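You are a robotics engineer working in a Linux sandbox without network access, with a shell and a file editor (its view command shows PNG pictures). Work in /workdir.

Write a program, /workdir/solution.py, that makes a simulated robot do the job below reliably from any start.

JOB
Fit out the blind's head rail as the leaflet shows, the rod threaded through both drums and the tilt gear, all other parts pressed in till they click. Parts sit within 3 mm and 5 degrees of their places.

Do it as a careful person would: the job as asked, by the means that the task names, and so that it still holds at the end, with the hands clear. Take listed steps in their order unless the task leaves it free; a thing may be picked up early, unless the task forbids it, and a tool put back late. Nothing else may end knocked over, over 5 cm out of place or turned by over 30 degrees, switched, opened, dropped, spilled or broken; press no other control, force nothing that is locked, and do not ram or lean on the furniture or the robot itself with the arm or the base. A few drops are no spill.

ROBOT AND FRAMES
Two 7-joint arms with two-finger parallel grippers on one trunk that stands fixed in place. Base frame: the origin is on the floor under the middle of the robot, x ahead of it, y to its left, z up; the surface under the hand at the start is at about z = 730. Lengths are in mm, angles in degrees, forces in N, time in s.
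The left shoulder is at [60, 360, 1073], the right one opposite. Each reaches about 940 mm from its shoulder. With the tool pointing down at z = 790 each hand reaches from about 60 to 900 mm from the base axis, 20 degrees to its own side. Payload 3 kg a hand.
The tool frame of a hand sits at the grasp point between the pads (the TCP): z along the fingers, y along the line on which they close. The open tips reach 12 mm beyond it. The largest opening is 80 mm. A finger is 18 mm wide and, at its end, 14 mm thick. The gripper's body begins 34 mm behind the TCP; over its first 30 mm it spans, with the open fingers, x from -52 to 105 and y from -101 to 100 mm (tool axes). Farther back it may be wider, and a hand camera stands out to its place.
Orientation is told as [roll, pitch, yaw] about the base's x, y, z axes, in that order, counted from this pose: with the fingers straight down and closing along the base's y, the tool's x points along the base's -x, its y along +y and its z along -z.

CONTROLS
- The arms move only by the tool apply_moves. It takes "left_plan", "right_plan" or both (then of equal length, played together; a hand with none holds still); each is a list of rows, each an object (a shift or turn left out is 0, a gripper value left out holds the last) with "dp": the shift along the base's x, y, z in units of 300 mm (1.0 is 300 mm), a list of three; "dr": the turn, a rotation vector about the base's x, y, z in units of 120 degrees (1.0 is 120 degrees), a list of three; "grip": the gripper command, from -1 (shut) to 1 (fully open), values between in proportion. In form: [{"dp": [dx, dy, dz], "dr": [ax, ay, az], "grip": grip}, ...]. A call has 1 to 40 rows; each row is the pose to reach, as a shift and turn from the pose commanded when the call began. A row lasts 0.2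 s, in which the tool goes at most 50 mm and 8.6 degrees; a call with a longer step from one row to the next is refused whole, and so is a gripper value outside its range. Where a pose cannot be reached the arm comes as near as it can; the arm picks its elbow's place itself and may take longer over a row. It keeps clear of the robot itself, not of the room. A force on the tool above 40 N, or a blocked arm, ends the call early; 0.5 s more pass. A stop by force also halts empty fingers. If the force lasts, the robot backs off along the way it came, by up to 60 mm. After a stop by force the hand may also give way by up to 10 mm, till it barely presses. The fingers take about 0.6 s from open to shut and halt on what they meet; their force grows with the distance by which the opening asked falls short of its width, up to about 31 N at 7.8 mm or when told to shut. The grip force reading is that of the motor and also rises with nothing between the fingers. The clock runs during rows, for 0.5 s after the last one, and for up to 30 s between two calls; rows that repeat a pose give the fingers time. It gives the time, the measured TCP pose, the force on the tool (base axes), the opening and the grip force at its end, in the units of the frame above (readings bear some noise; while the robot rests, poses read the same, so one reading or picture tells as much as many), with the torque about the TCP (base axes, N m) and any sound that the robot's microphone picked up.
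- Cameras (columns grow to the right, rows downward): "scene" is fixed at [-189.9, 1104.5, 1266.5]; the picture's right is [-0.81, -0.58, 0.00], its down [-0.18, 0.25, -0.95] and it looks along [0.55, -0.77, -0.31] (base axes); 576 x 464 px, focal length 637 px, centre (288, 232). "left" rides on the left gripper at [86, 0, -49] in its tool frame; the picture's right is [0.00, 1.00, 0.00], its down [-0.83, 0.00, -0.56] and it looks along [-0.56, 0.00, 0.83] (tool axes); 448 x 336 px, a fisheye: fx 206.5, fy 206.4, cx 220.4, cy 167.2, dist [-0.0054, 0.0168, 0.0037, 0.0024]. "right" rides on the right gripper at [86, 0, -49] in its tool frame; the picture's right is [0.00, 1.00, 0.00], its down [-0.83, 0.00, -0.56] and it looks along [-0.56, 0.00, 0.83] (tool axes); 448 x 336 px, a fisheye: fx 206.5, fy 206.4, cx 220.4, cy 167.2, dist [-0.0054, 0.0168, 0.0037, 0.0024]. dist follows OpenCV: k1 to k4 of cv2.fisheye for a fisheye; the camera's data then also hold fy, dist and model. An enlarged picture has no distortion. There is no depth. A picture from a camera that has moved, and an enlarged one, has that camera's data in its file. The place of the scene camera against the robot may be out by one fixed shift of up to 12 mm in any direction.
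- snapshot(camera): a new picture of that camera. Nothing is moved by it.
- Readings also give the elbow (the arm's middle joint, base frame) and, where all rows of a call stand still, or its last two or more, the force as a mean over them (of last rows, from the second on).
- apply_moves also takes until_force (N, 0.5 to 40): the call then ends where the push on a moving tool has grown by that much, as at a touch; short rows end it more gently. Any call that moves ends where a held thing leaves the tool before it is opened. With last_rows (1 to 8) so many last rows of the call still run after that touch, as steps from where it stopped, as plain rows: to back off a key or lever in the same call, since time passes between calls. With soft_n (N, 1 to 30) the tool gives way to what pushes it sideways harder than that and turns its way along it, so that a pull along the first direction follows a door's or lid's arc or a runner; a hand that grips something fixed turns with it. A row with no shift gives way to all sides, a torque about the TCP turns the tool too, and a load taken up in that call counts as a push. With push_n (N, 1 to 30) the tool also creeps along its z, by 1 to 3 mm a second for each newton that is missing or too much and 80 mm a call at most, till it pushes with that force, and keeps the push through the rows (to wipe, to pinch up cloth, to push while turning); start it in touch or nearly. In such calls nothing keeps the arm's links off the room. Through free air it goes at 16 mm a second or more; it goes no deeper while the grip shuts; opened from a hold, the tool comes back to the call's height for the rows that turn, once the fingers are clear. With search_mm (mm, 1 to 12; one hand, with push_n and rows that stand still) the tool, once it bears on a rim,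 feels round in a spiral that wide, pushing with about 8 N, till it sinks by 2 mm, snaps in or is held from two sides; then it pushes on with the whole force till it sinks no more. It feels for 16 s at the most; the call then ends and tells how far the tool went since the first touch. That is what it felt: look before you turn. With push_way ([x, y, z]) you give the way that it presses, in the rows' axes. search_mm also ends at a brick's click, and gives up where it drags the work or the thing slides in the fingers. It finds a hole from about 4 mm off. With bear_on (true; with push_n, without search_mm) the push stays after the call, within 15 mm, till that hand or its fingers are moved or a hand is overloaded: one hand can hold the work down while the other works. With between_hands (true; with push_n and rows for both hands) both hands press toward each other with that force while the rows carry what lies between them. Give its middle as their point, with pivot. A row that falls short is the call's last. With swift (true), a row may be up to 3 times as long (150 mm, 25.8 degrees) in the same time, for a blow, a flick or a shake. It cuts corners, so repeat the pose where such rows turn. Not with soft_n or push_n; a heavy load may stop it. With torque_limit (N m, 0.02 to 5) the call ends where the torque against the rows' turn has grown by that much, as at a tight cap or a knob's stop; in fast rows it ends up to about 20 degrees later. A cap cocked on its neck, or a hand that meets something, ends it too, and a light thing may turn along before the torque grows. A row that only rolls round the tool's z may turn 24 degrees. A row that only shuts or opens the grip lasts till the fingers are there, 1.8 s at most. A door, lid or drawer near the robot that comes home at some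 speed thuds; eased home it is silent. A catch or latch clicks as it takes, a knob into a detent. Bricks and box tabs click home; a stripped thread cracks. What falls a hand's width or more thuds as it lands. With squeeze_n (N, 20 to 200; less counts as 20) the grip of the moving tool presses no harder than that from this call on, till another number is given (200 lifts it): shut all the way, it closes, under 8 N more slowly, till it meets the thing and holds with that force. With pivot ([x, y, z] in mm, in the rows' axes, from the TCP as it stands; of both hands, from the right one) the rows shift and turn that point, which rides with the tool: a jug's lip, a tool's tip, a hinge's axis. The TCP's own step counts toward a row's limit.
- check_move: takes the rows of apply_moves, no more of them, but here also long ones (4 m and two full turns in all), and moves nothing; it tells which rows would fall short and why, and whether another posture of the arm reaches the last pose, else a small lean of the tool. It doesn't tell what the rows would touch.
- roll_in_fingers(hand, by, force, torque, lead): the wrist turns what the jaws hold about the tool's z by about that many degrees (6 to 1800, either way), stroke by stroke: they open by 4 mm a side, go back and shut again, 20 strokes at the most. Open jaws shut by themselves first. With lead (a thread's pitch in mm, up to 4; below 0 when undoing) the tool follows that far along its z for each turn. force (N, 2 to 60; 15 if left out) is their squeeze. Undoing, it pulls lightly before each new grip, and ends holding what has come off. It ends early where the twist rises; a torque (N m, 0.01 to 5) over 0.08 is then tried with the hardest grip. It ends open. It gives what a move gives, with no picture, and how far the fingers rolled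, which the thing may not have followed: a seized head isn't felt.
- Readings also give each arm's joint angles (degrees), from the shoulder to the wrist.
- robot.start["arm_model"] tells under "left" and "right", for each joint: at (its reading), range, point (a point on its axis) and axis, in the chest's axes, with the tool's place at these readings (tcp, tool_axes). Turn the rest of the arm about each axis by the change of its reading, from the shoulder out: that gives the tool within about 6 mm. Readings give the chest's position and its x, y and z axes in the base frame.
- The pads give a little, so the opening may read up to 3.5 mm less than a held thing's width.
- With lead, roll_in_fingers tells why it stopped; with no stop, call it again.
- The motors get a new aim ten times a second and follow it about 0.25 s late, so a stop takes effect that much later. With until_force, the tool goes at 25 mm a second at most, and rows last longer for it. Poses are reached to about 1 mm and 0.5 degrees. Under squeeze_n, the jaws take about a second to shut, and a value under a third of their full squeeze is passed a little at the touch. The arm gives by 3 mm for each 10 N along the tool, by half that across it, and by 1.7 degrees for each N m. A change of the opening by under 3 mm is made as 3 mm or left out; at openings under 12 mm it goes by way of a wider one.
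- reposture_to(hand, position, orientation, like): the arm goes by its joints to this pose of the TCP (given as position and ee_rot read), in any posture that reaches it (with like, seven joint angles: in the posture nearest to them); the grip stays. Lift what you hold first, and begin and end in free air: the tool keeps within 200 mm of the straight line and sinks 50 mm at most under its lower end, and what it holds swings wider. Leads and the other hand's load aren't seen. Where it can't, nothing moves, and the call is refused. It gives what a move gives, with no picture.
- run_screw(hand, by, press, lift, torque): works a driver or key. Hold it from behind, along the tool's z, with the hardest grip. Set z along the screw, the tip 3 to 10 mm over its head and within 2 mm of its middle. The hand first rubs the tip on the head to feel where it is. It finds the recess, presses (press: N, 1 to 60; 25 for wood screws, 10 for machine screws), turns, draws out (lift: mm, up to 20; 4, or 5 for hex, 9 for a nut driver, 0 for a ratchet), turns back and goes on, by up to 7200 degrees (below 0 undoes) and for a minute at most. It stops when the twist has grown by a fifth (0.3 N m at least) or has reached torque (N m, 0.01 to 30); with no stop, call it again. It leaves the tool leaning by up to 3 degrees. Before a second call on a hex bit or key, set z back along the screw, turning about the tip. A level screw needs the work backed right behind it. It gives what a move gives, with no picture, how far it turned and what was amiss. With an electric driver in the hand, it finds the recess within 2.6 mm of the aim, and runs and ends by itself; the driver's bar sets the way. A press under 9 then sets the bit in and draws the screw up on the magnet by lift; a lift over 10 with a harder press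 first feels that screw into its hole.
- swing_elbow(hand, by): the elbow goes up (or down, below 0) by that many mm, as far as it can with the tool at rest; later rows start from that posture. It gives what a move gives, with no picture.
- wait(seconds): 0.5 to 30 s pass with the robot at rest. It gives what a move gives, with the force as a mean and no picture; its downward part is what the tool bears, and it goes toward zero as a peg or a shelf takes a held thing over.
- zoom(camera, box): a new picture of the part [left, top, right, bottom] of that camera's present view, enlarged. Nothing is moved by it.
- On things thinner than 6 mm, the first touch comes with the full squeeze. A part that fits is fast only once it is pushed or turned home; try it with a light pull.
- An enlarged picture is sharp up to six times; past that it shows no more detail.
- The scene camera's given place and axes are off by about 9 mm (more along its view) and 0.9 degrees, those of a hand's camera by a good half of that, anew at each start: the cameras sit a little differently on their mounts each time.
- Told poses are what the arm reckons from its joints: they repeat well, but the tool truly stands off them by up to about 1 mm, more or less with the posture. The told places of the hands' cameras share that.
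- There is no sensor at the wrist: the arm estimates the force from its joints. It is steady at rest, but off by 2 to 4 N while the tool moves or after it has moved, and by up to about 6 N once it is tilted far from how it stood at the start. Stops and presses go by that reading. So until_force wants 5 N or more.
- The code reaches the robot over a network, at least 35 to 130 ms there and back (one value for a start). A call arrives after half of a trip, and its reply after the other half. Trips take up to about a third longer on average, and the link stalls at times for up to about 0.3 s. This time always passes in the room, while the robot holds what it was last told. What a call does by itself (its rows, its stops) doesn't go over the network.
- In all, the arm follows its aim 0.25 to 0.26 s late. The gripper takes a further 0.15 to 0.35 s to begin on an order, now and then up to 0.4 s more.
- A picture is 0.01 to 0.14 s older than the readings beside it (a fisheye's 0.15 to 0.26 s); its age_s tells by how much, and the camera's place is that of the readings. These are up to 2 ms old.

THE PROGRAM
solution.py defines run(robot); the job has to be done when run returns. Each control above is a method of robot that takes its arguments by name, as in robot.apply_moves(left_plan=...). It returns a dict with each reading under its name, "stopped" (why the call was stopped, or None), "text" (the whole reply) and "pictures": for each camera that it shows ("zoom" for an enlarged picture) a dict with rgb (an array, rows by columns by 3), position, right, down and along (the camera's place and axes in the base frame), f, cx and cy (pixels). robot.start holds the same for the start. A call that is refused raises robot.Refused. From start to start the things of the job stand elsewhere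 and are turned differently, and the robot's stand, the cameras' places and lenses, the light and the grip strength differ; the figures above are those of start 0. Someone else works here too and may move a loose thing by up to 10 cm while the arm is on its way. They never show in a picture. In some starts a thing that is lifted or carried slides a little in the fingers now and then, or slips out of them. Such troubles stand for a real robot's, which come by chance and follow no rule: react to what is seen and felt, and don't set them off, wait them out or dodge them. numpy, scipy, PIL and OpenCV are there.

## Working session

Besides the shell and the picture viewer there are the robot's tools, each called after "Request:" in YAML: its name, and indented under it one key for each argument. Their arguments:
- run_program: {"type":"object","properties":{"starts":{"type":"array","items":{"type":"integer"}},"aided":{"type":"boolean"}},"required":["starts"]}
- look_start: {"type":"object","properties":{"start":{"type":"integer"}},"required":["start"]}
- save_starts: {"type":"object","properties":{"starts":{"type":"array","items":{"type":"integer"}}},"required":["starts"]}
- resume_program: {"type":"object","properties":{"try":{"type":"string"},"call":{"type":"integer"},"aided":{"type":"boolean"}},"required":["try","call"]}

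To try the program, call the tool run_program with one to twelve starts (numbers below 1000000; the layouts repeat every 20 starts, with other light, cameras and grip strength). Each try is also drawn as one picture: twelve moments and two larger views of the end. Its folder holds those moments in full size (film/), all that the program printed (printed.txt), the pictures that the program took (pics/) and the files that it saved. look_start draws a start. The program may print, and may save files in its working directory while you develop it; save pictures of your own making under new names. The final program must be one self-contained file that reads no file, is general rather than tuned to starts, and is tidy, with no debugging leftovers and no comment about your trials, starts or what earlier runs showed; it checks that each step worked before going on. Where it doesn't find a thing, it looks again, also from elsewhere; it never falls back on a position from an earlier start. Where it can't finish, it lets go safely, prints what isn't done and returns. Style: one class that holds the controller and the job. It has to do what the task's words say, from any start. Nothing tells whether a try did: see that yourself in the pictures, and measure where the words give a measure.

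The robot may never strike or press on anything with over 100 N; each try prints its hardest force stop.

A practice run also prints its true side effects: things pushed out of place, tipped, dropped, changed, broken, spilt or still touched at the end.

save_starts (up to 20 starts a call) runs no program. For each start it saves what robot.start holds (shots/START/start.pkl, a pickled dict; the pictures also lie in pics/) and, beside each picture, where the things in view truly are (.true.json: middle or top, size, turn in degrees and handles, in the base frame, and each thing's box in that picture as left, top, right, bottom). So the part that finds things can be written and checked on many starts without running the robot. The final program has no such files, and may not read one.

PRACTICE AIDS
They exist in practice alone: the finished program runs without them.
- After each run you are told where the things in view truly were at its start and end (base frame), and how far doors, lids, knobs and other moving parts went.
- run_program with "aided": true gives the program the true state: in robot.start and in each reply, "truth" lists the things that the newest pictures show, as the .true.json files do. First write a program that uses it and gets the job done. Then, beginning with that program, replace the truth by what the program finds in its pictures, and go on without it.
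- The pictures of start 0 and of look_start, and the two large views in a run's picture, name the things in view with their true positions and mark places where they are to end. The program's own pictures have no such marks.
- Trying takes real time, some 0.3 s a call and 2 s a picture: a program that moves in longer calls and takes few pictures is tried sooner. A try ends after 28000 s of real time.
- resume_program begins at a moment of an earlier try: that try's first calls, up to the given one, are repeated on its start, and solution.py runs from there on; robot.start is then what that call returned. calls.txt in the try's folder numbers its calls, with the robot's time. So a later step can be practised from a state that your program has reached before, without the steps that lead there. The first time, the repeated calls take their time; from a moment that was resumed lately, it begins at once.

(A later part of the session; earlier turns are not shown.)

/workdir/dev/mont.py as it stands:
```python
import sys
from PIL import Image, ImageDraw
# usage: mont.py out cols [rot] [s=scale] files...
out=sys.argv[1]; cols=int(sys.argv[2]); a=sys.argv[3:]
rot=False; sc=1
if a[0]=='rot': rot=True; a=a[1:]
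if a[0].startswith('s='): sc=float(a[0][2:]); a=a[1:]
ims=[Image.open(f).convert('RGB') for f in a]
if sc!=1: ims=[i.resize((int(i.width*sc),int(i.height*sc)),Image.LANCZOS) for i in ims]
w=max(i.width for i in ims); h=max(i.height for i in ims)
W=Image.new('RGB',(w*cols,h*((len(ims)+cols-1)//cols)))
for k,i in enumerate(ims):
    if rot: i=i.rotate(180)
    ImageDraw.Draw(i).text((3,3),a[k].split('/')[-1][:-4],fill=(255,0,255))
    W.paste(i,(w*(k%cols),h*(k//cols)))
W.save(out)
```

```bash
cd /workdir; cat runs/008_start1/printed.txt | head -60; cat dev/b.py; ls runs/008_start1
```

```text
both       t2.0 p[478.3, 219.4, 1050.2] r[-0.1, 24.1, -0.2] F[-1.5, -0.3, 1.2] T[-0.39, 0.0, 0.17] o80.0 g0.2  
both       t2.0 p[478.4, -220.5, 1050.1] r[0.2, 24.2, 0.2] F[0.5, -2.6, 0.2] T[0.33, 0.04, -0.34] o80.0 g0.2  
both       t4.0 p[571.4, 247.1, 1061.3] r[0.0, 14.2, 0.3] F[0.2, 0.1, 1.9] T[-0.09, 0.07, 0.11] o80.0 g0.0  
both       t4.0 p[571.3, -173.3, 1061.1] r[0.0, 14.1, 0.0] F[-1.1, -3.1, -1.0] T[0.32, -0.14, -0.18] o80.0 g0.1  
both       t8.8 p[428.9, 276.8, 877.5] r[0.0, 32.4, 0.2] F[-1.0, -0.7, 0.9] T[-0.05, -0.09, 0.17] o80.0 g0.1  
both       t8.8 p[349.7, -450.3, 1049.9] r[-0.1, 0.0, -0.1] F[1.1, -1.0, -1.3] T[0.05, 0.03, -0.03] o80.0 g0.0  
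both       t12.4 p[389.9, 295.0, 882.4] r[-0.1, 6.3, -89.1] F[0.0, -2.1, 0.0] T[0.1, -0.04, 0.01] o80.0 g0.1  
both       t15.9 p[346.3, 280.3, 876.1] r[-0.3, -5.8, -4.1] F[-0.8, -0.8, 0.3] T[-0.16, -0.1, 0.14] o80.0 g0.0  
both       t19.3 p[386.9, 258.9, 882.5] r[-0.1, 6.2, 80.9] F[-0.7, -1.4, 0.4] T[-0.09, -0.1, -0.05] o80.0 g0.0  
both       t23.0 p[429.3, 17.0, 877.6] r[0.0, 32.2, -0.1] F[1.1, -2.1, 0.8] T[0.3, 0.14, -0.37] o80.0 g0.1  
both       t23.0 p[349.6, 520.4, 1050.0] r[0.1, 0.1, 0.1] F[-0.6, 0.2, -0.3] T[-0.19, -0.28, 0.03] o80.0 g0.0  
both       t25.2 p[373.6, 24.9, 882.6] r[0.0, 6.4, -26.3] F[1.5, -2.3, 1.1] T[0.38, -0.05, 0.03] o80.0 g0.0  
both       t28.6 p[366.9, -21.7, 875.6] r[-0.3, -5.8, 58.7] F[0.1, -2.3, -0.5] T[0.18, 0.01, -0.07] o80.0 g0.0  
both       t32.0 p[405.0, 5.8, 882.1] r[-0.2, 6.1, 143.7] F[1.2, -0.6, -1.8] T[-0.17, 0.21, -0.05] o80.0 g0.1  
{'stopped': None, 'text': 'every row is in reach', 'every row is in reach': '', 'truth': [{'name': 'tape drum', 'centre': [498.0, -118.0, 766.0], 'size': [50.0, 34.0, 34.0], 'yaw': -90.0, 'tilt': 0, 'foot_top_z': [749.0, 783.0]}, {'name': 'tape drum', 'centre': [498.0, -203.0, 766.0], 'size': [50.0, 34.0, 34.0], 'yaw': -90.0, 'tilt': 0, 'foot_top_z': [749.0, 783.0]}, {'name': 'tilt rod', 'centre': [591.0, 17.0, 769.0], 'size': [418.0, 7.0, 7.0], 'yaw': -90.0, 'tilt': 15, 'foot_top_z': [765.0, 774.0]}, {'name': 'cord lock', 'centre': [416.0, -216.0, 756.0], 'size': [30.0, 50.0, 16.0], 'yaw': -59.0, 'tilt': 0, 'foot_top_z': [748.0, 764.0]}, {'name': 'end plug', 'centre': [580.0, 357.0, 773.0], 'size': [12.0, 50.0, 50.0], 'yaw': -90.0, 'tilt': 0, 'foot_top_z': [748.0, 798.0]}, {'name': 'drum cradle', 'centre': [541.0, 441.0, 760.0], 'size': [46.0, 50.0, 43.0], 'yaw': 10.0, 'tilt': 32, 'foot_top_z':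 [729.0, 792.0]}, {'name': 'end plug', 'centre': [580.0, -323.0, 773.0], 'size': [12.0, 50.0, 50.0], 'yaw': -90.0, 'tilt': 0, 'foot_top_z': [748.0, 798.0]}, {'name': 'drum cradle', 'centre': [478.0, 112.0, 769.0], 'size': [46.0, 50.0, 43.0], 'yaw': -99.0, 'tilt': 0, 'foot_top_z': [748.0, 791.0]}, {'name': 'tilt gear', 'centre': [569.0, 303.0, 773.0], 'size': [34.0, 50.0, 50.0], 'yaw': 47.0, 'tilt': 0, 'foot_top_z': [748.0, 798.0]}, {'name': 'centre brace', 'centre': [498.0, 37.0, 773.0], 'size': [20.0, 50.0, 50.0], 'yaw': -90.0, 'tilt': 0, 'foot_top_z': [748.0, 798.0]}, {'name': 'teal work board', 'centre': [470.0, 17.0, 751.0], 'size': [800.0, 310.0, 42.0], 'yaw': -90.0, 'tilt': 0, 'foot_top_z': [730.0, 772.0]}, {'name': 'head rail', 'centre': [390.0, 147.0, 768.0], 'size': [460.0, 57.0, 40.0], 'yaw': -90.0, 'tilt': 0, 'foot_top_z': [748.0, 788.0]}, {'name': 'green work board', 'centre': [635.0, 17.0, 619.0], 'size': [860.0, 340.0, 8.0], 'yaw': -90.0, 'tilt': 0, 'foot_top_z': [615.0, 623.0]}, {'name': 'leaflet', 'centre': [850.0, 87.0, 863.0], 'size': [420.0, 193.0, 265.0], 'yaw': -92.0, 'tilt': 0, 'foot_top_z': [730.0, 995.0]}], 'pictures': {}}
{'stopped': None, 'text': 'every row is in reach', 'every row is in reach': '', 'truth': [{'name': 'tape drum', 'centre': [498.0, -118.0, 766.0], 'size': [50.0, 34.0, 34.0], 'yaw': -90.0, 'tilt': 0, 'foot_top_z': [749.0, 783.0]}, {'name': 'tape drum', 'centre': [498.0, -203.0, 766.0], 'size': [50.0, 34.0, 34.0], 'yaw': -90.0, 'tilt': 0, 'foot_top_z': [749.0, 783.0]}, {'name': 'tilt rod', 'centre': [591.0, 17.0, 769.0], 'size': [418.0, 7.0, 7.0], 'yaw': -90.0, 'tilt': 15, 'foot_top_z': [765.0, 774.0]}, {'name': 'cord lock', 'centre': [416.0, -216.0, 756.0], 'size': [30.0, 50.0, 16.0], 'yaw': -59.0, 'tilt': 0, 'foot_top_z': [748.0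, 764.0]}, {'name': 'end plug', 'centre': [580.0, 357.0, 773.0], 'size': [12.0, 50.0, 50.0], 'yaw': -90.0, 'tilt': 0, 'foot_top_z': [748.0, 798.0]}, {'name': 'drum cradle', 'centre': [541.0, 441.0, 760.0], 'size': [46.0, 50.0, 43.0], 'yaw': 10.0, 'tilt': 32, 'foot_top_z': [729.0, 792.0]}, {'name': 'end plug', 'centre': [580.0, -323.0, 773.0], 'size': [12.0, 50.0, 50.0], 'yaw': -90.0, 'tilt': 0, 'foot_top_z': [748.0, 798.0]}, {'name': 'drum cradle', 'centre': [478.0, 112.0, 769.0], 'size': [46.0, 50.0, 43.0], 'yaw': -99.0, 'tilt': 0, 'foot_top_z': [748.0, 791.0]}, {'name': 'tilt gear', 'centre': [569.0, 303.0, 773.0], 'size': [34.0, 50.0, 50.0], 'yaw': 47.0, 'tilt': 0, 'foot_top_z': [748.0, 798.0]}, {'name': 'centre brace', 'centre': [498.0, 37.0, 773.0], 'size': [20.0, 50.0, 50.0], 'yaw': -90.0, 'tilt': 0, 'foot_top_z': [748.0, 798.0]}, {'name': 'teal work board', 'centre': [470.0, 17.0, 751.0], 'size': [800.0, 310.0, 42.0], 'yaw': -90.0, 'tilt': 0, 'foot_top_z': [730.0, 772.0]}, {'name': 'head rail', 'centre': [390.0, 147.0, 768.0], 'size': [460.0, 57.0, 40.0], 'yaw': -90.0, 'tilt': 0, 'foot_top_z': [748.0, 788.0]}, {'name': 'green work board', 'centre': [635.0, 17.0, 619.0], 'size': [860.0, 340.0, 8.0], 'yaw': -90.0, 'tilt': 0, 'foot_top_z': [615.0, 623.0]}, {'name': 'leaflet', 'centre': [850.0, 87.0, 863.0], 'size': [420.0, 193.0, 265.0], 'yaw': -92.0, 'tilt': 0, 'foot_top_z': [730.0, 995.0]}], 'pictures': {}}
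real 58.6256365776062 1798111834.0557456
import numpy as np, cv2, time, pickle
from scipy.spatial.transform import Rotation as Rot
from PIL import Image
R0=np.diag([-1.,1.,-1.])
def rpy(r,p,y): return Rot.from_euler('xyz',[r,p,y],degrees=True)
class X:
    def __init__(s,robot):
        s.r=robot; s.last=robot.start
        s.cmd={h:[np.array(robot.start[h+'_position'],float),Rot.from_euler('xyz',robot.start[h+'_ee_rot'],degrees=True)] for h in('left','right')}
        s.n=0
    def go(s,h,p,rot=None,grip=None,step=40,astep=8,hold=1,**kw):
        p0,r0=s.cmd[h]; p=np.array(p,float); rot=r0 if rot is None else rot
        rv=(rot*r0.inv()).as_rotvec(degrees=True)
        n=int(max(1,np.ceil(np.linalg.norm(p-p0)/step),np.ceil(np.linalg.norm(rv)/astep)))
        rows=[dict(dp=((p-p0)*k/n/300).tolist(),dr=(rv*k/n/120).tolist()) for k in range(1,n+1)]
        if grip is not None:
            for r in rows: r['grip']=grip
        rows+= [rows[-1]]*hold
        t=time.time()
        o=s.r.apply_moves(**{h+'_plan':rows},**kw)
        s.last=o; s.cmd[h]=[p,rot]
        print('go',h,p,'->',o[h+'_position'],o[h+'_ee_rot'],o[h+'_wrist_force'],o['stopped'],list(o.get('pictures',{})),'t',o['t'],'real',round(time.time()-t,1))
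        return o
    def save(s,pic,name):
        Image.fromarray(np.asarray(pic['rgb'],np.uint8)).save(name+'.png'); pickle.dump(pic,open(name+'.pkl','wb'))
    def snap(s,c,name):
        o=s.r.snapshot(camera=c); s.save(o['pictures'][c],name); return o
    def zoom(s,c,box,name):
        o=s.r.zoom(camera=c,box=box); p=o['pictures']['zoom']; s.save(p,name)
        return o
    def campose(s,h):
        p,r=s.cmd[h]; R=r.as_matrix()@R0
        return p+R@np.array([86,0,-49.]), R@np.array([0,1,0.]), R@np.array([-.827,0,-.562]), R@np.array([-.562,0,.827])
    def zoom_at(s,h,P,half,name):
        c,ri,do,al=s.campose(h); d=np.array(P,float)-c
        x,y,z=d@ri,d@do,d@al; r=np.hypot(x,y); th=np.arctan2(r,z); th=th*(1-.0054*th**2+.0168*th**4)
        u,v=220.4+206.5*th*x/max(r,1e-9),167.2+206.5*th*y/max(r,1e-9)
        b=[int(max(0,u-half)),int(max(0,v-half)),int(min(448,u+half)),int(min(336,v+half))]
        o=s.r.zoom(camera=h,box=b); s.save(o['pictures']['zoom'],name); return o
    def look(s,h,P,dist,az,el,roll=0):
        """camera at dist from P, looking along azimuth az, down by el"""
        rot=rpy(0,el-55.8,az); a,e=np.radians(az),np.radians(el)
        c=np.array(P,float)-dist*np.array([np.cos(a)*np.cos(e),np.sin(a)*np.cos(e),-np.sin(e)])
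        p=c-rot.as_matrix()@R0@np.array([86,0,-49.])
        return s.go(h,p,rot,hold=2)
    def cam_to(s,h,c,az,el):
        rot=rpy(0,el-55.8,az)
        return s.go(h,np.array(c,float)-rot.as_matrix()@R0@np.array([86,0,-49.]),rot,hold=2)
class Y(X):
    def rep(s,h,o,tag):
        extra=[l for l in o['text'].split('\n') if not l.startswith(('t:','left_','right_','chest','left j','right j'))]
        print(f"{tag:10s} t{o['t']} p{o[h+'_position']} r{o[h+'_ee_rot']} F{o[h+'_wrist_force']} T{o[h+'_wrist_torque']} o{o[h+'_opening']} g{o[h+'_grip_force']}",(o['stopped'] or '')[:70],[e for e in extra if not e.startswith('stop')] or '')
    keys={'stopped', 'text', 't', 'left_position', 'left_ee_rot', 'left_wrist_force', 'left_wrist_torque', 'left_opening', 'left_grip_force', 'left_joint angles', 'left_elbow', 'right_position', 'right_ee_rot', 'right_wrist_force', 'right_wrist_torque', 'right_opening', 'right_grip_force', 'right_joint angles', 'right_elbow', "right joints allow a turn about the tool's z of","left joints allow a turn about the tool's z of", 'chest position', 'chest axes', 'truth', 'pictures'}
    def meas(s,h): return np.array(s.last[h+'_position'],float),Rot.from_euler('xyz',s.last[h+'_ee_rot'],degrees=True)
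    def go(s,h,p=None,rot=None,w=None,step=40,astep=8,hold=1,tag='go',**kw):
        p0,r0=s.cmd[h]; p=p0 if p is None else np.array(p,float); rot=r0 if rot is None else rot
        rv=(rot*r0.inv()).as_rotvec(degrees=True)
        n=int(max(1,np.ceil(np.linalg.norm(p-p0)/step),np.ceil(np.linalg.norm(rv)/astep)))
        rows=[dict(dp=((p-p0)*k/n/300).tolist(),dr=(rv*k/n/120).tolist()) for k in range(1,n+1)]
        if w is not None:
            for r in rows: r['grip']=w/40-1
        rows+= [rows[-1]]*hold
        o=s.r.apply_moves(**{h+'_plan':rows},**kw)
        s.last=o; s.cmd[h]=[p,rot]
        if o['stopped'] or 'push_n' in kw: s.cmd[h]=[s.meas(h)[0],rot]
        s.rep(h,o,tag)
        return o
    def trim(s,h,p,rot):
        m,mr=s.meas(h); c,cr=s.cmd[h]
        s.go(h,c+np.array(p)-m,rot*mr.inv()*cr,tag='trim'); 
    def truth(s,c,names):
        o=s.r.snapshot(camera=c)
        print('   truth',[(t['name'],t['centre'],t['yaw'],t['tilt'],t['foot_top_z']) for t in o.get('truth',[]) if t['name'] in names])
    def part(s,h,name,src,yaw,zg,seat,zs,w,wopen,wrel):
        print('=====',name)
        r=rpy(0,0,yaw)
        s.go(h,[src[0],src[1],860],r,w=wopen)
        s.go(h,[src[0],src[1],zg],step=20)
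        s.trim(h,[src[0],src[1],zg],r)
        s.go(h,w=0,hold=3,tag='shut')
        s.go(h,[src[0],src[1],860],r,step=25)
        r=rpy(0,0,0)
        s.go(h,[seat[0],seat[1],860],r)
        s.go(h,[seat[0],seat[1],zs+45],r,step=20)
        s.trim(h,[seat[0],seat[1],zs+45],r)
        s.zoom(h,[140,176,300,336],name.replace(' ','_')+str(s.n)+'a')
        c=s.cmd[h][0]
        s.go(h,c-[0,0,50],step=5,until_force=8,tag='down')
        s.go(h,hold=9,push_n=25,tag='push')
        s.go(h,hold=2,tag='rest')
        s.zoom(h,[140,176,300,336],name.replace(' ','_')+str(s.n)+'b')
        s.go(h,w=wrel,hold=3,tag='open')
        s.go(h,[seat[0],seat[1],860],r,step=20)
        s.truth(h,[name,'head rail']); s.n+=1
calls.txt
data.pkl
film
film.png
pics
printed.txt
solution.py
```

```bash
cd /workdir; mkdir -p dev/out; cat > dev/ld.py <<'E'
import pickle,cv2,numpy as np
def load(path):
    d=pickle.load(open(path,'rb'))
    for p in d['pics']:
        p['rgb']=cv2.imdecode(p['rgb'],1)
        for k in('position','right','down','along'): p[k]=np.array(p[k],float)
    return d
def mont(ims,cols,out,s=1.0,rot=False):
    ims=[cv2.resize(np.ascontiguousarray(i[::-1,::-1] if rot else i),None,fx=s,fy=s,interpolation=cv2.INTER_AREA if s<1 else cv2.INTER_CUBIC) for i in ims]
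    h=max(i.shape[0] for i in ims); w=max(i.shape[1] for i in ims)
    rows=(len(ims)+cols-1)//cols
    M=np.zeros((rows*h,cols*w,3),np.uint8)
    for k,i in enumerate(ims): M[k//cols*h:k//cols*h+i.shape[0],k%cols*w:k%cols*w+i.shape[1]]=i
    cv2.imwrite(out,M[...,::-1])
E
python3 -c "
import sys; sys.path.insert(0,'dev')
from ld import *
ims=[]
for s in (1,4,7,16):
    d=load(f'runs/008_start{s}/data.pkl')
    ims+=[p['rgb'] for p in d['pics'] if p['tag'] in('first','over')]
mont(ims,4,'dev/out/a.png',1.0,True)
d=load('runs/008_start7/data.pkl')
mont([p['rgb'] for p in d['pics'] if p['tag'] not in('first','over')],5,'dev/out/b.png',0.7,True)
"
```

```text
(no output)
```

View /workdir/dev/out/a.png

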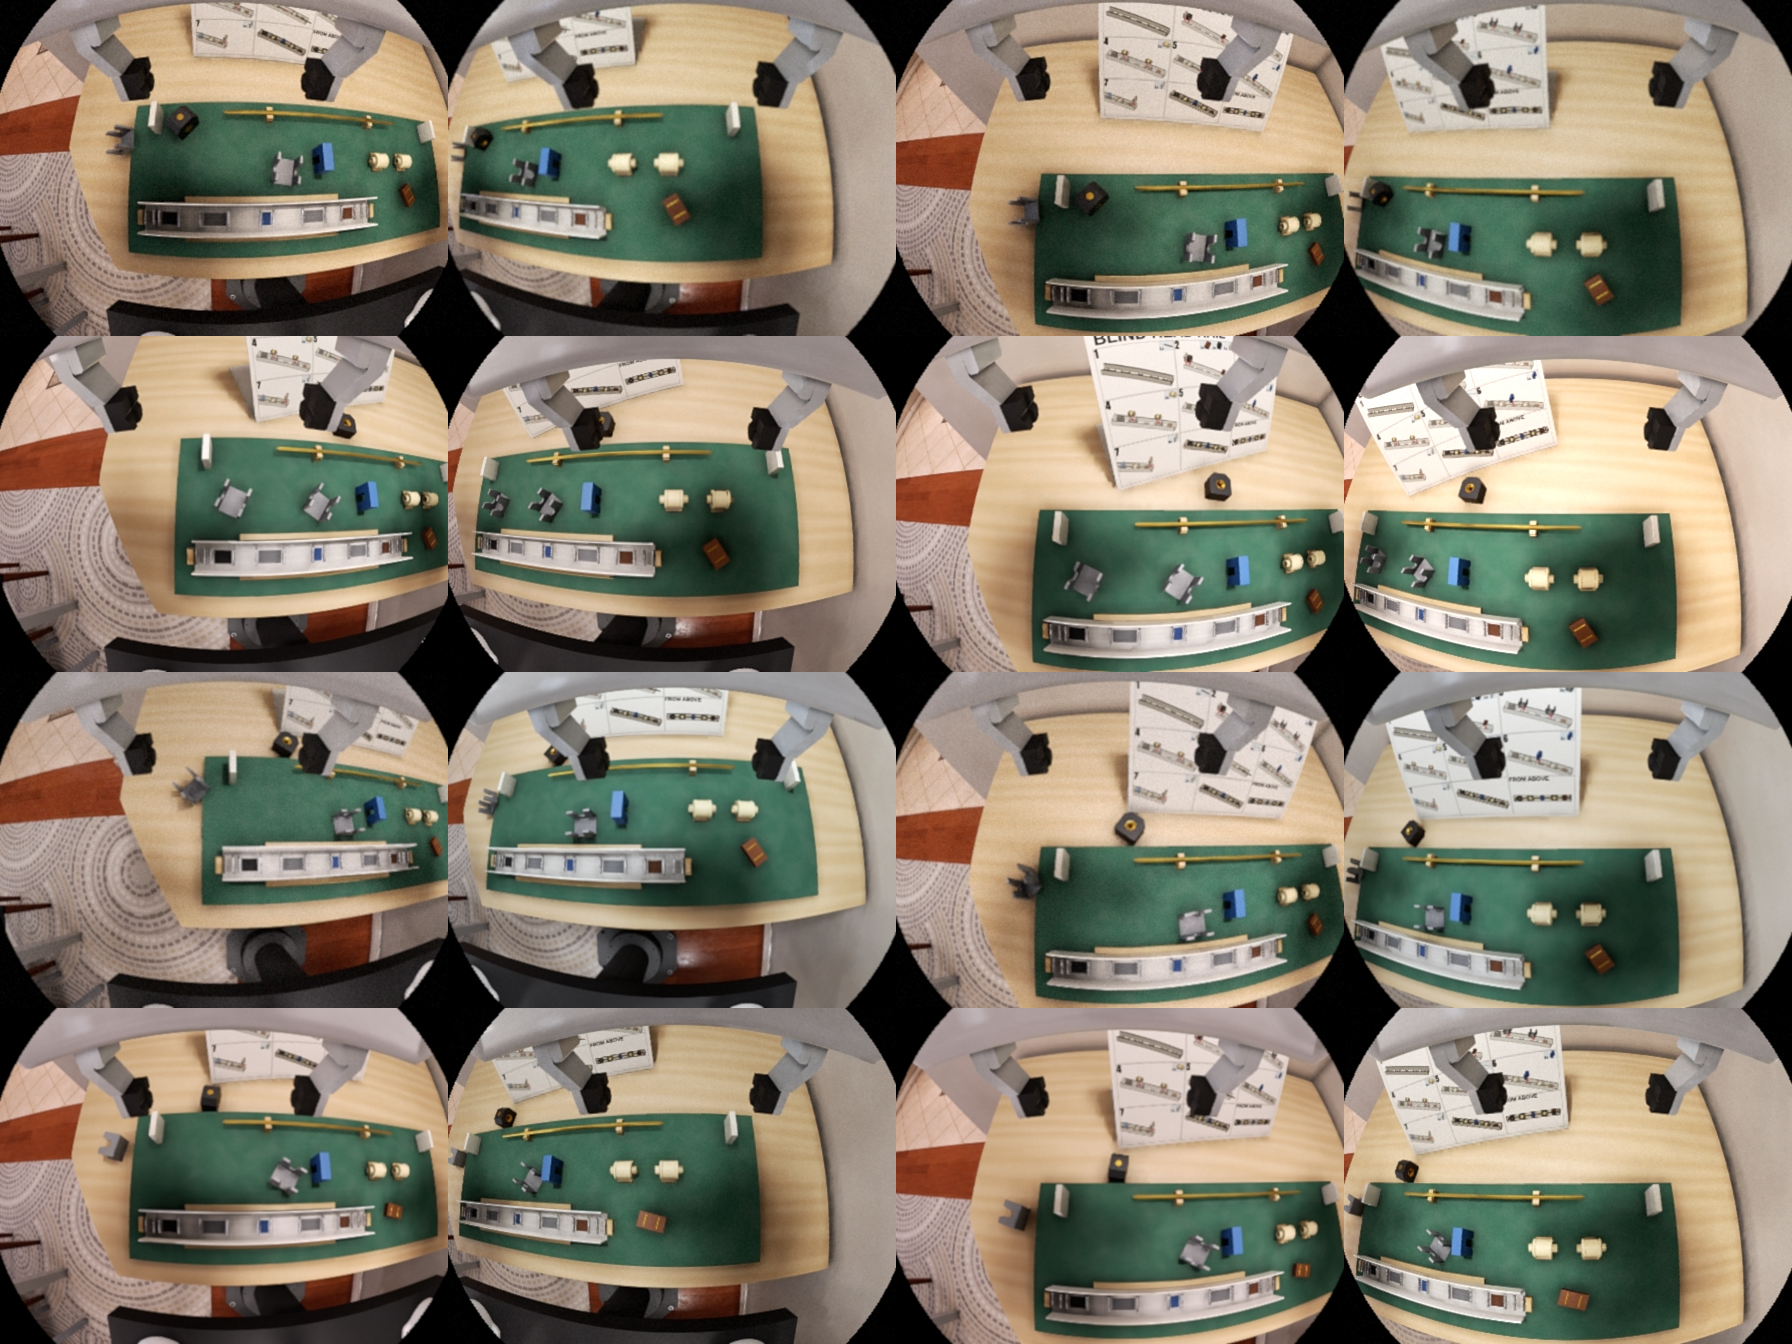

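View /workdir/dev/out/b.png

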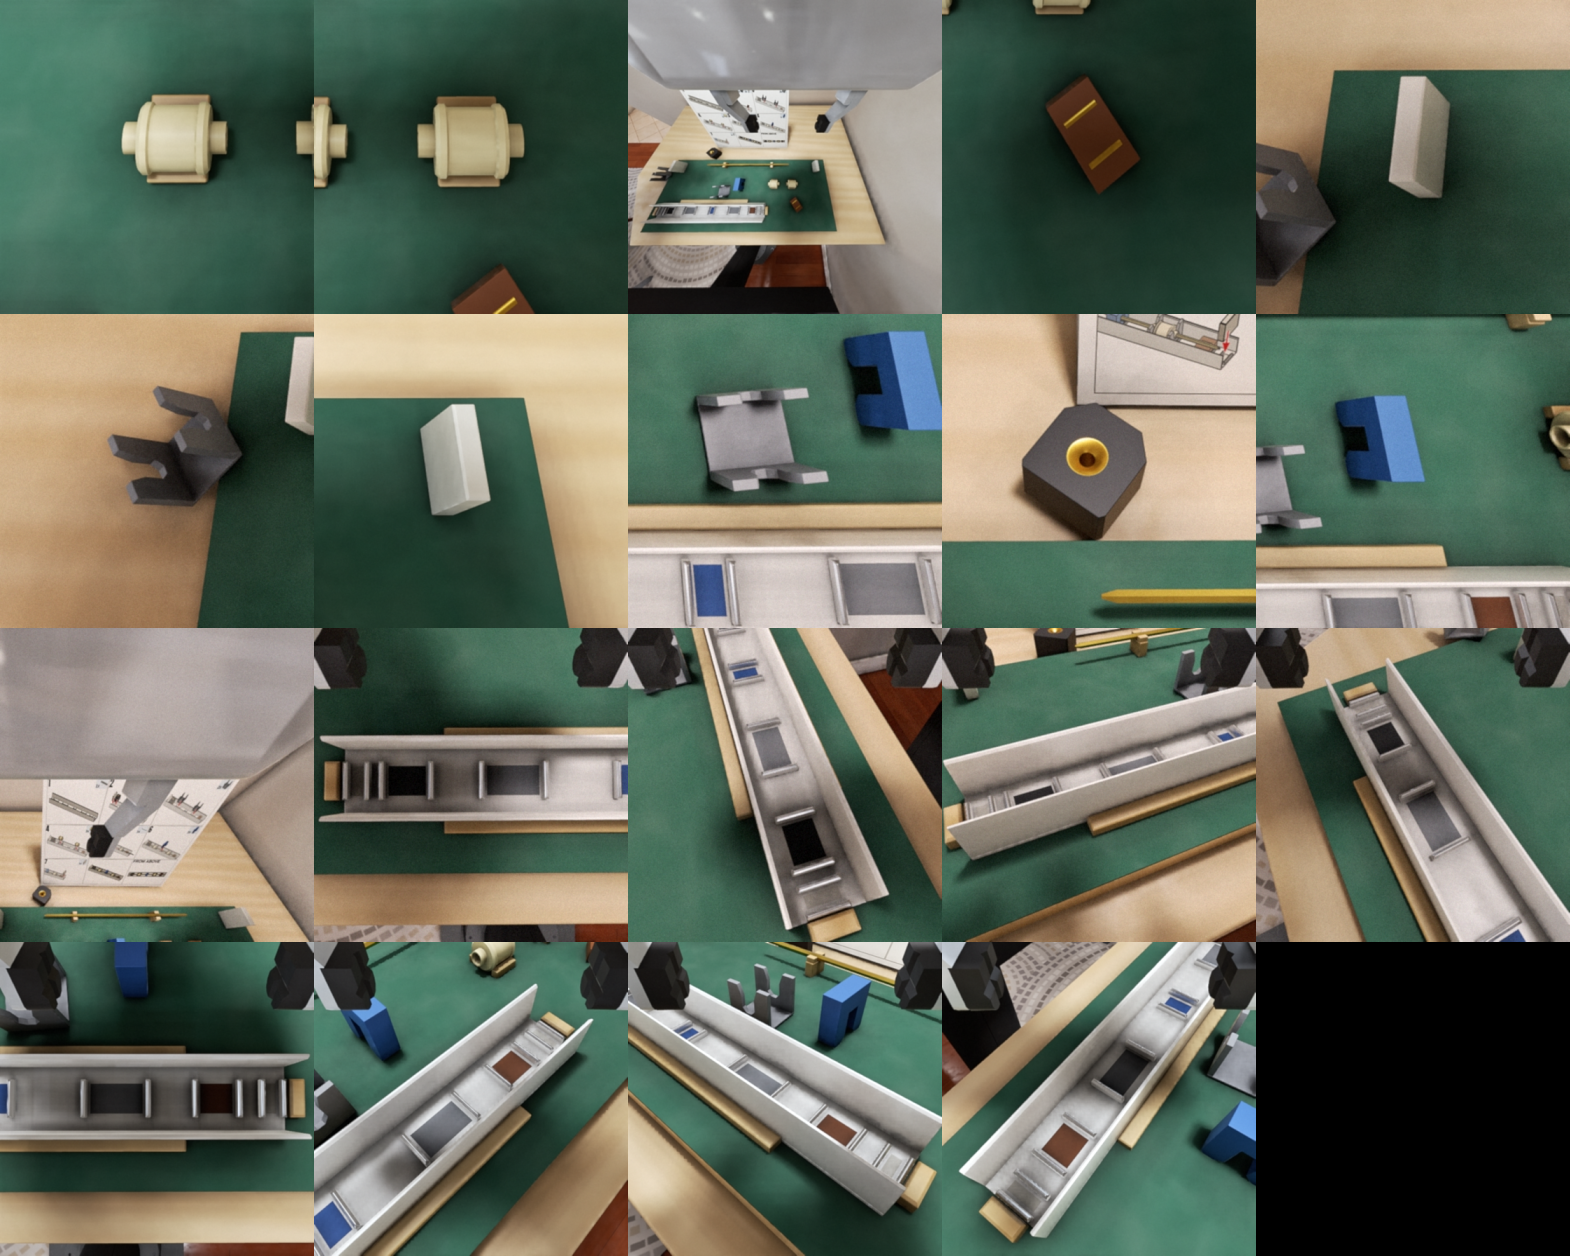

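```bash
cd /workdir; python3 - <<'E'
import json,glob
for s in range(20):
    T={}
    for f in glob.glob(f'shots/{s}/**/*.true.json',recursive=True):
        j=json.load(open(f))
        L=j if isinstance(j,list) else j.get('things',j)
        for t in L:
            c=t.get('centre') or t.get('middle')
            T[(t['name'],tuple(c))]=t
    b=[k[1] for k in T if k[0]=='teal work board'][0]
    o=f'{s:2d} B({b[0]:.0f},{b[1]:.0f}) '
    for (n,c),t in sorted(T.items()):
        if n in('cord lock','drum cradle','tilt gear','leaflet'):
            o+=f"{n.split()[-1][:4]}({c[0]-b[0]:.0f},{c[1]-b[1]:.0f},{c[2]:.0f};{t['yaw']:.0f},{t['tilt']}) "
    print(o)
E
```

```text
 0 B(420,67) lock(-11,-71,756;-178,0) crad(28,105,769;-90,0) crad(92,394,769;104,0) leaf(368,9,863;-86,0) gear(185,294,755;-136,0) 
 1 B(470,17) lock(-54,-233,756;-59,0) crad(8,95,769;-99,0) crad(71,424,760;10,32) leaf(380,70,863;-92,0) gear(99,286,773;47,0) 
 2 B(420,-83) lock(-48,-254,756;174,0) crad(13,269,769;-167,0) crad(54,185,769;-103,0) leaf(321,-65,863;-95,0) gear(189,332,755;90,0) 
 3 B(470,17) lock(-45,-206,756;62,0) crad(52,136,769;-56,0) crad(133,416,764;49,29) leaf(371,-18,863;-100,0) gear(213,252,755;-110,0) 
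 4 B(470,-83) lock(-72,-212,756;122,0) crad(15,129,769;55,0) crad(20,292,769;66,0) leaf(357,71,863;-72,0) gear(207,28,747;-138,90) 
 5 B(420,17) lock(-55,-253,756;8,0) crad(-6,79,769;30,0) crad(35,-43,769;-144,0) leaf(288,3,863;-93,0) gear(191,358,755;-97,0) 
 6 B(420,-33) lock(-8,-44,756;111,0) crad(35,132,769;-109,0) crad(154,425,760;-180,27) leaf(334,-86,863;-93,0) gear(205,302,755;146,0) 
 7 B(520,-133) lock(-56,-236,756;124,0) crad(-1,100,769;-175,0) crad(76,422,762;-47,23) gear(195,213,747;94,90) 
 8 B(470,-83) lock(-42,-196,756;86,0) crad(3,282,769;75,0) crad(44,126,769;-16,0) leaf(311,-33,863;-82,0) gear(182,320,755;172,0) 
 9 B(420,-33) lock(21,-347,756;107,0) crad(13,211,769;-131,0) crad(101,436,758;-63,25) leaf(344,15,863;-93,0) gear(187,270,755;-70,0) 
10 B(570,-83) lock(14,-30,756;12,0) crad(52,261,769;49,0) crad(186,408,759;-10,26) gear(187,219,755;-171,0) Traceback (most recent call last):
  File "<stdin>", line 10, in <module>
IndexError: list index out of range
```

```bash
cd /workdir; python3 -c "
import pickle
d=pickle.load(open('shots/0/start.pkl','rb'))
print(d.keys())
import pprint
pprint.pprint(d['arm_model'],width=200,compact=True)
print(d['text'][:200])
print({k:v for k,v in d.items() if 'allow' in k})
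"; ls runs/004_start0 runs/005_start0 runs/006_start0 runs/007_start0
```

```text
dict_keys(['stopped', 'text', 't', 'left_position', 'left_ee_rot', 'left_wrist_force', 'left_wrist_torque', 'left_opening', 'left_grip_force', 'left_joint angles', 'left_elbow', 'right_position', 'right_ee_rot', 'right_wrist_force', 'right_wrist_torque', 'right_opening', 'right_grip_force', 'right_joint angles', 'right_elbow', 'chest position', 'chest axes', 'pictures', 'arm_model'])
{'left': {'at': [-10.09, -15.93, 2.64, 143.03, 0.92, 52.88, -8.1],
          'axis': [[0.0, 0.0, -1.0], [-0.1751, 0.9845, 0.0], [0.2702, 0.0481, -0.9616], [-0.1313, 0.9913, 0.0126], [-0.7895, -0.1123, 0.6034], [-0.1409, 0.99, -0.0002], [-0.0001, 0.0001, 1.0]],
          'point': [[60.0, 360.0, 0.0], [60.0, 360.0, 0.0], [-25.4, 344.8, 303.9], [53.3, 355.0, 326.5], [406.0, 403.8, 160.6], [406.0, 403.8, 160.6], [493.1, 416.2, 53.6]],
          'range': [[-164.0, 164.0], [-99.0, 99.0], [-164.0, 164.0], [6.0, 174.0], [-164.0, 164.0], [-33.0, 179.0], [-209.0, 119.0]],
          'slides': [False, False, False, False, False, False, False],
          'tcp': [493.1, 416.2, -46.4],
          'tool_axes': [[-1.0, 0.0, -0.0001], [0.0, 1.0, -0.0001], [0.0001, -0.0001, -1.0]]},
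 'right': {'at': [22.25, 0.93, 4.21, 123.15, -0.07, 55.89, 26.44],
           'axis': [[0.0, 0.0, 1.0], [-0.3786, 0.9255, 0.0], [0.0151, 0.0062, 0.9999], [-0.4455, 0.8953, 0.0012], [0.7412, 0.3696, -0.5603], [-0.4461, 0.895, 0.0002], [0.0005, 0.0004, -1.0]],
           'point': [[60.0, -360.0, 0.0], [60.0, -360.0, 0.0], [64.8, -358.0, 316.0], [138.6, -321.3, 314.6], [464.7, -158.9, 167.8], [464.7, -158.9, 167.8], [543.5, -119.6, 60.8]],
           'range': [[-164.0, 164.0], [-99.0, 99.0], [-164.0, 164.0], [6.0, 174.0], [-164.0, 164.0], [-33.0, 179.0], [-209.0, 119.0]],
           'slides': [False, False, False, False, False, False, False],
           'tcp': [543.5, -119.5, -39.2],
           'tool_axes': [[-1.0, -0.0009, -0.0005], [-0.0009, 1.0, 0.0004], [0.0005, 0.0004, -1.0]]}}
t: 0.0
left_position: [492.9, 416.3, 1026.6]
left_ee_rot: [0.0, 0.0, 0.0]
left_wrist_force: [0.0, 0.0, 0.0]
left_wrist_torque: [0.0, 0.0, 0.0]
left_opening: 80.0
left_grip_force: 0.1
left_joint angles
{}
runs/004_start0:
braceA.pkl
braceA.png
braceB.pkl
braceB.png
calls.txt
cradleA.pkl
cradleA.png
cradleB.pkl
cradleB.png
drumA.pkl
drumA.png
drumB.pkl
drumB.png
endview.pkl
endview.png
film
film.png
gearA.pkl
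gearA.png
lockA.pkl
lockA.png
p2.pkl
p2.png
p3.pkl
p3.png
p4.pkl
p4.png
p5.pkl
p5.png
p6.pkl
p6.png
p7.pkl
p7.png
p8.pkl
p8.png
p9.pkl
p9.png
pics
plugA.pkl
plugA.png
printed.txt
rail0.pkl
rail0.png
rail1.pkl
rail1.png
rail2.pkl
rail2.png
rail3.pkl
rail3.png
rail4.pkl
rail4.png
rail5.pkl
rail5.png
rail6.pkl
rail6.png
railL.pkl
railL.png
railend.pkl
railend.png
rodA.pkl
rodA.png
rodB.pkl
rodB.png
rodC.pkl
rodC.png
solution.py

runs/005_start0:
brace_end.pkl
brace_end.png
brace_side.pkl
brace_side.png
calls.txt
cradle_end.pkl
cradle_end.png
cradle_side.pkl
cradle_side.png
drum_end.pkl
drum_end.png
film
film.png
g_front_20.pkl
g_front_20.png
g_front_open.pkl
g_front_open.png
g_front_shut.pkl
g_front_shut.png
g_front_wide.pkl
g_front_wide.png
g_side.pkl
g_side.png
g_side_wide.pkl
g_side_wide.png
gear_face.pkl
gear_face.png
lock_side.pkl
lock_side.png
own_20.pkl
own_20.png
own_openL.pkl
own_openL.png
own_openR.pkl
own_openR.png
own_shut.pkl
own_shut.png
pics
printed.txt
rail_end.pkl
rail_end.png
rib_side.pkl
rib_side.png
rod_end.pkl
rod_end.png
solution.py

runs/006_start0:
calls.txt
cord_lock0a.pkl
cord_lock0a.png
cord_lock0b.pkl
cord_lock0b.png
drum_cradle3a.pkl
drum_cradle3a.png
drum_cradle3b.pkl
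drum_cradle3b.png
drum_cradle4a.pkl
drum_cradle4a.png
drum_cradle4b.pkl
drum_cradle4b.png
end_plug2a.pkl
end_plug2a.png
end_plug2b.pkl
end_plug2b.png
film
film.png
pics
printed.txt
solution.py
tape_drum5a.pkl
tape_drum5a.png
tape_drum5b.pkl
tape_drum5b.png
tape_drum6a.pkl
tape_drum6a.png
tape_drum6b.pkl
tape_drum6b.png
tilt_gear1a.pkl
tilt_gear1a.png
tilt_gear1b.pkl
tilt_gear1b.png

runs/007_start0:
calls.txt
centre_brace0a.pkl
centre_brace0a.png
centre_brace0b.pkl
centre_brace0b.png
endL.pkl
endL.png
endR.pkl
endR.png
end_plug1a.pkl
end_plug1a.png
end_plug1b.pkl
end_plug1b.png
film
film.png
lf.pkl
lf.png
lf_above.pkl
lf_above.png
lf_aboveL.pkl
lf_aboveL.png
lf_aboveR.pkl
lf_aboveR.png
pics
printed.txt
rod_held.pkl
rod_held.png
solution.py
tip0.pkl
tip0.png
```

```bash
cd /workdir; python3 - <<'E'
import json,glob
for s in range(10,20):
    T={}
    for f in glob.glob(f'shots/{s}/**/*.true.json',recursive=True):
        j=json.load(open(f))
        L=j if isinstance(j,list) else j.get('things',j)
        for t in L:
            c=t.get('centre') or t.get('middle')
            T[(t['name'],tuple(c))]=t
    b=[k[1] for k in T if k[0]=='tilt rod'][0]; b=(b[0]-121,b[1])
    o=f'{s:2d} B({b[0]:.0f},{b[1]:.0f}) '
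    for (n,c),t in sorted(T.items()):
        if n in('cord lock','drum cradle','tilt gear','leaflet'):
            o+=f"{n.split()[-1][:4]}({c[0]-b[0]:.0f},{c[1]-b[1]:.0f},{c[2]:.0f};{t['yaw']:.0f},{t['tilt']}) "
    print(o)
E
python3 dev/mont.py dev/out/a.png 4 rot s=0.85 runs/005_start0/{brace_end,cradle_end,cradle_side,drum_end,gear_face,lock_side,rail_end,rib_side,rod_end,g_front_open,g_front_20,g_side}.png
```

```text
10 B(570,-83) lock(14,-30,756;12,0) crad(52,261,769;49,0) crad(186,408,759;-10,26) gear(187,219,755;-171,0) 
11 B(470,67) lock(34,-40,756;-84,0) crad(19,133,769;50,0) crad(21,355,769;8,0) leaf(334,-66,863;-94,0) gear(202,314,755;37,0) 
12 B(420,-33) lock(22,203,756;120,0) crad(6,277,769;119,0) crad(45,79,769;14,0) leaf(373,43,863;-103,0) gear(194,272,755;-114,0) 
13 B(420,17) lock(-18,-37,756;10,0) crad(28,173,769;-118,0) crad(63,392,769;51,0) leaf(351,59,863;-107,0) gear(87,290,773;89,0) 
14 B(470,-33) lock(42,-324,756;-28,0) crad(21,173,769;146,0) crad(37,419,762;-168,29) leaf(309,-92,863;-88,0) gear(152,288,773;100,0) 
15 B(470,-33) lock(-39,-148,756;38,0) crad(14,241,769;-168,0) crad(41,95,769;149,0) leaf(364,-27,863;-91,0) gear(127,293,773;94,0) 
16 B(470,17) lock(-67,-188,756;166,0) crad(12,88,769;-30,0) crad(80,449,753;73,90) gear(184,235,755;80,0) 
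17 B(420,-33) lock(12,-59,756;28,0) crad(7,198,769;140,0) crad(34,344,769;-55,0) leaf(372,48,863;-71,0) gear(146,294,773;74,0) 
18 B(420,67) lock(35,139,756;131,0) crad(-30,-189,769;-167,0) crad(50,257,769;-23,0) leaf(373,31,863;-87,0) gear(185,-8,755;-35,0) 
19 B(570,17) lock(-8,-43,756;47,0) crad(52,79,769;85,0) crad(72,428,759;-96,28) gear(104,249,773;-69,0) 
```

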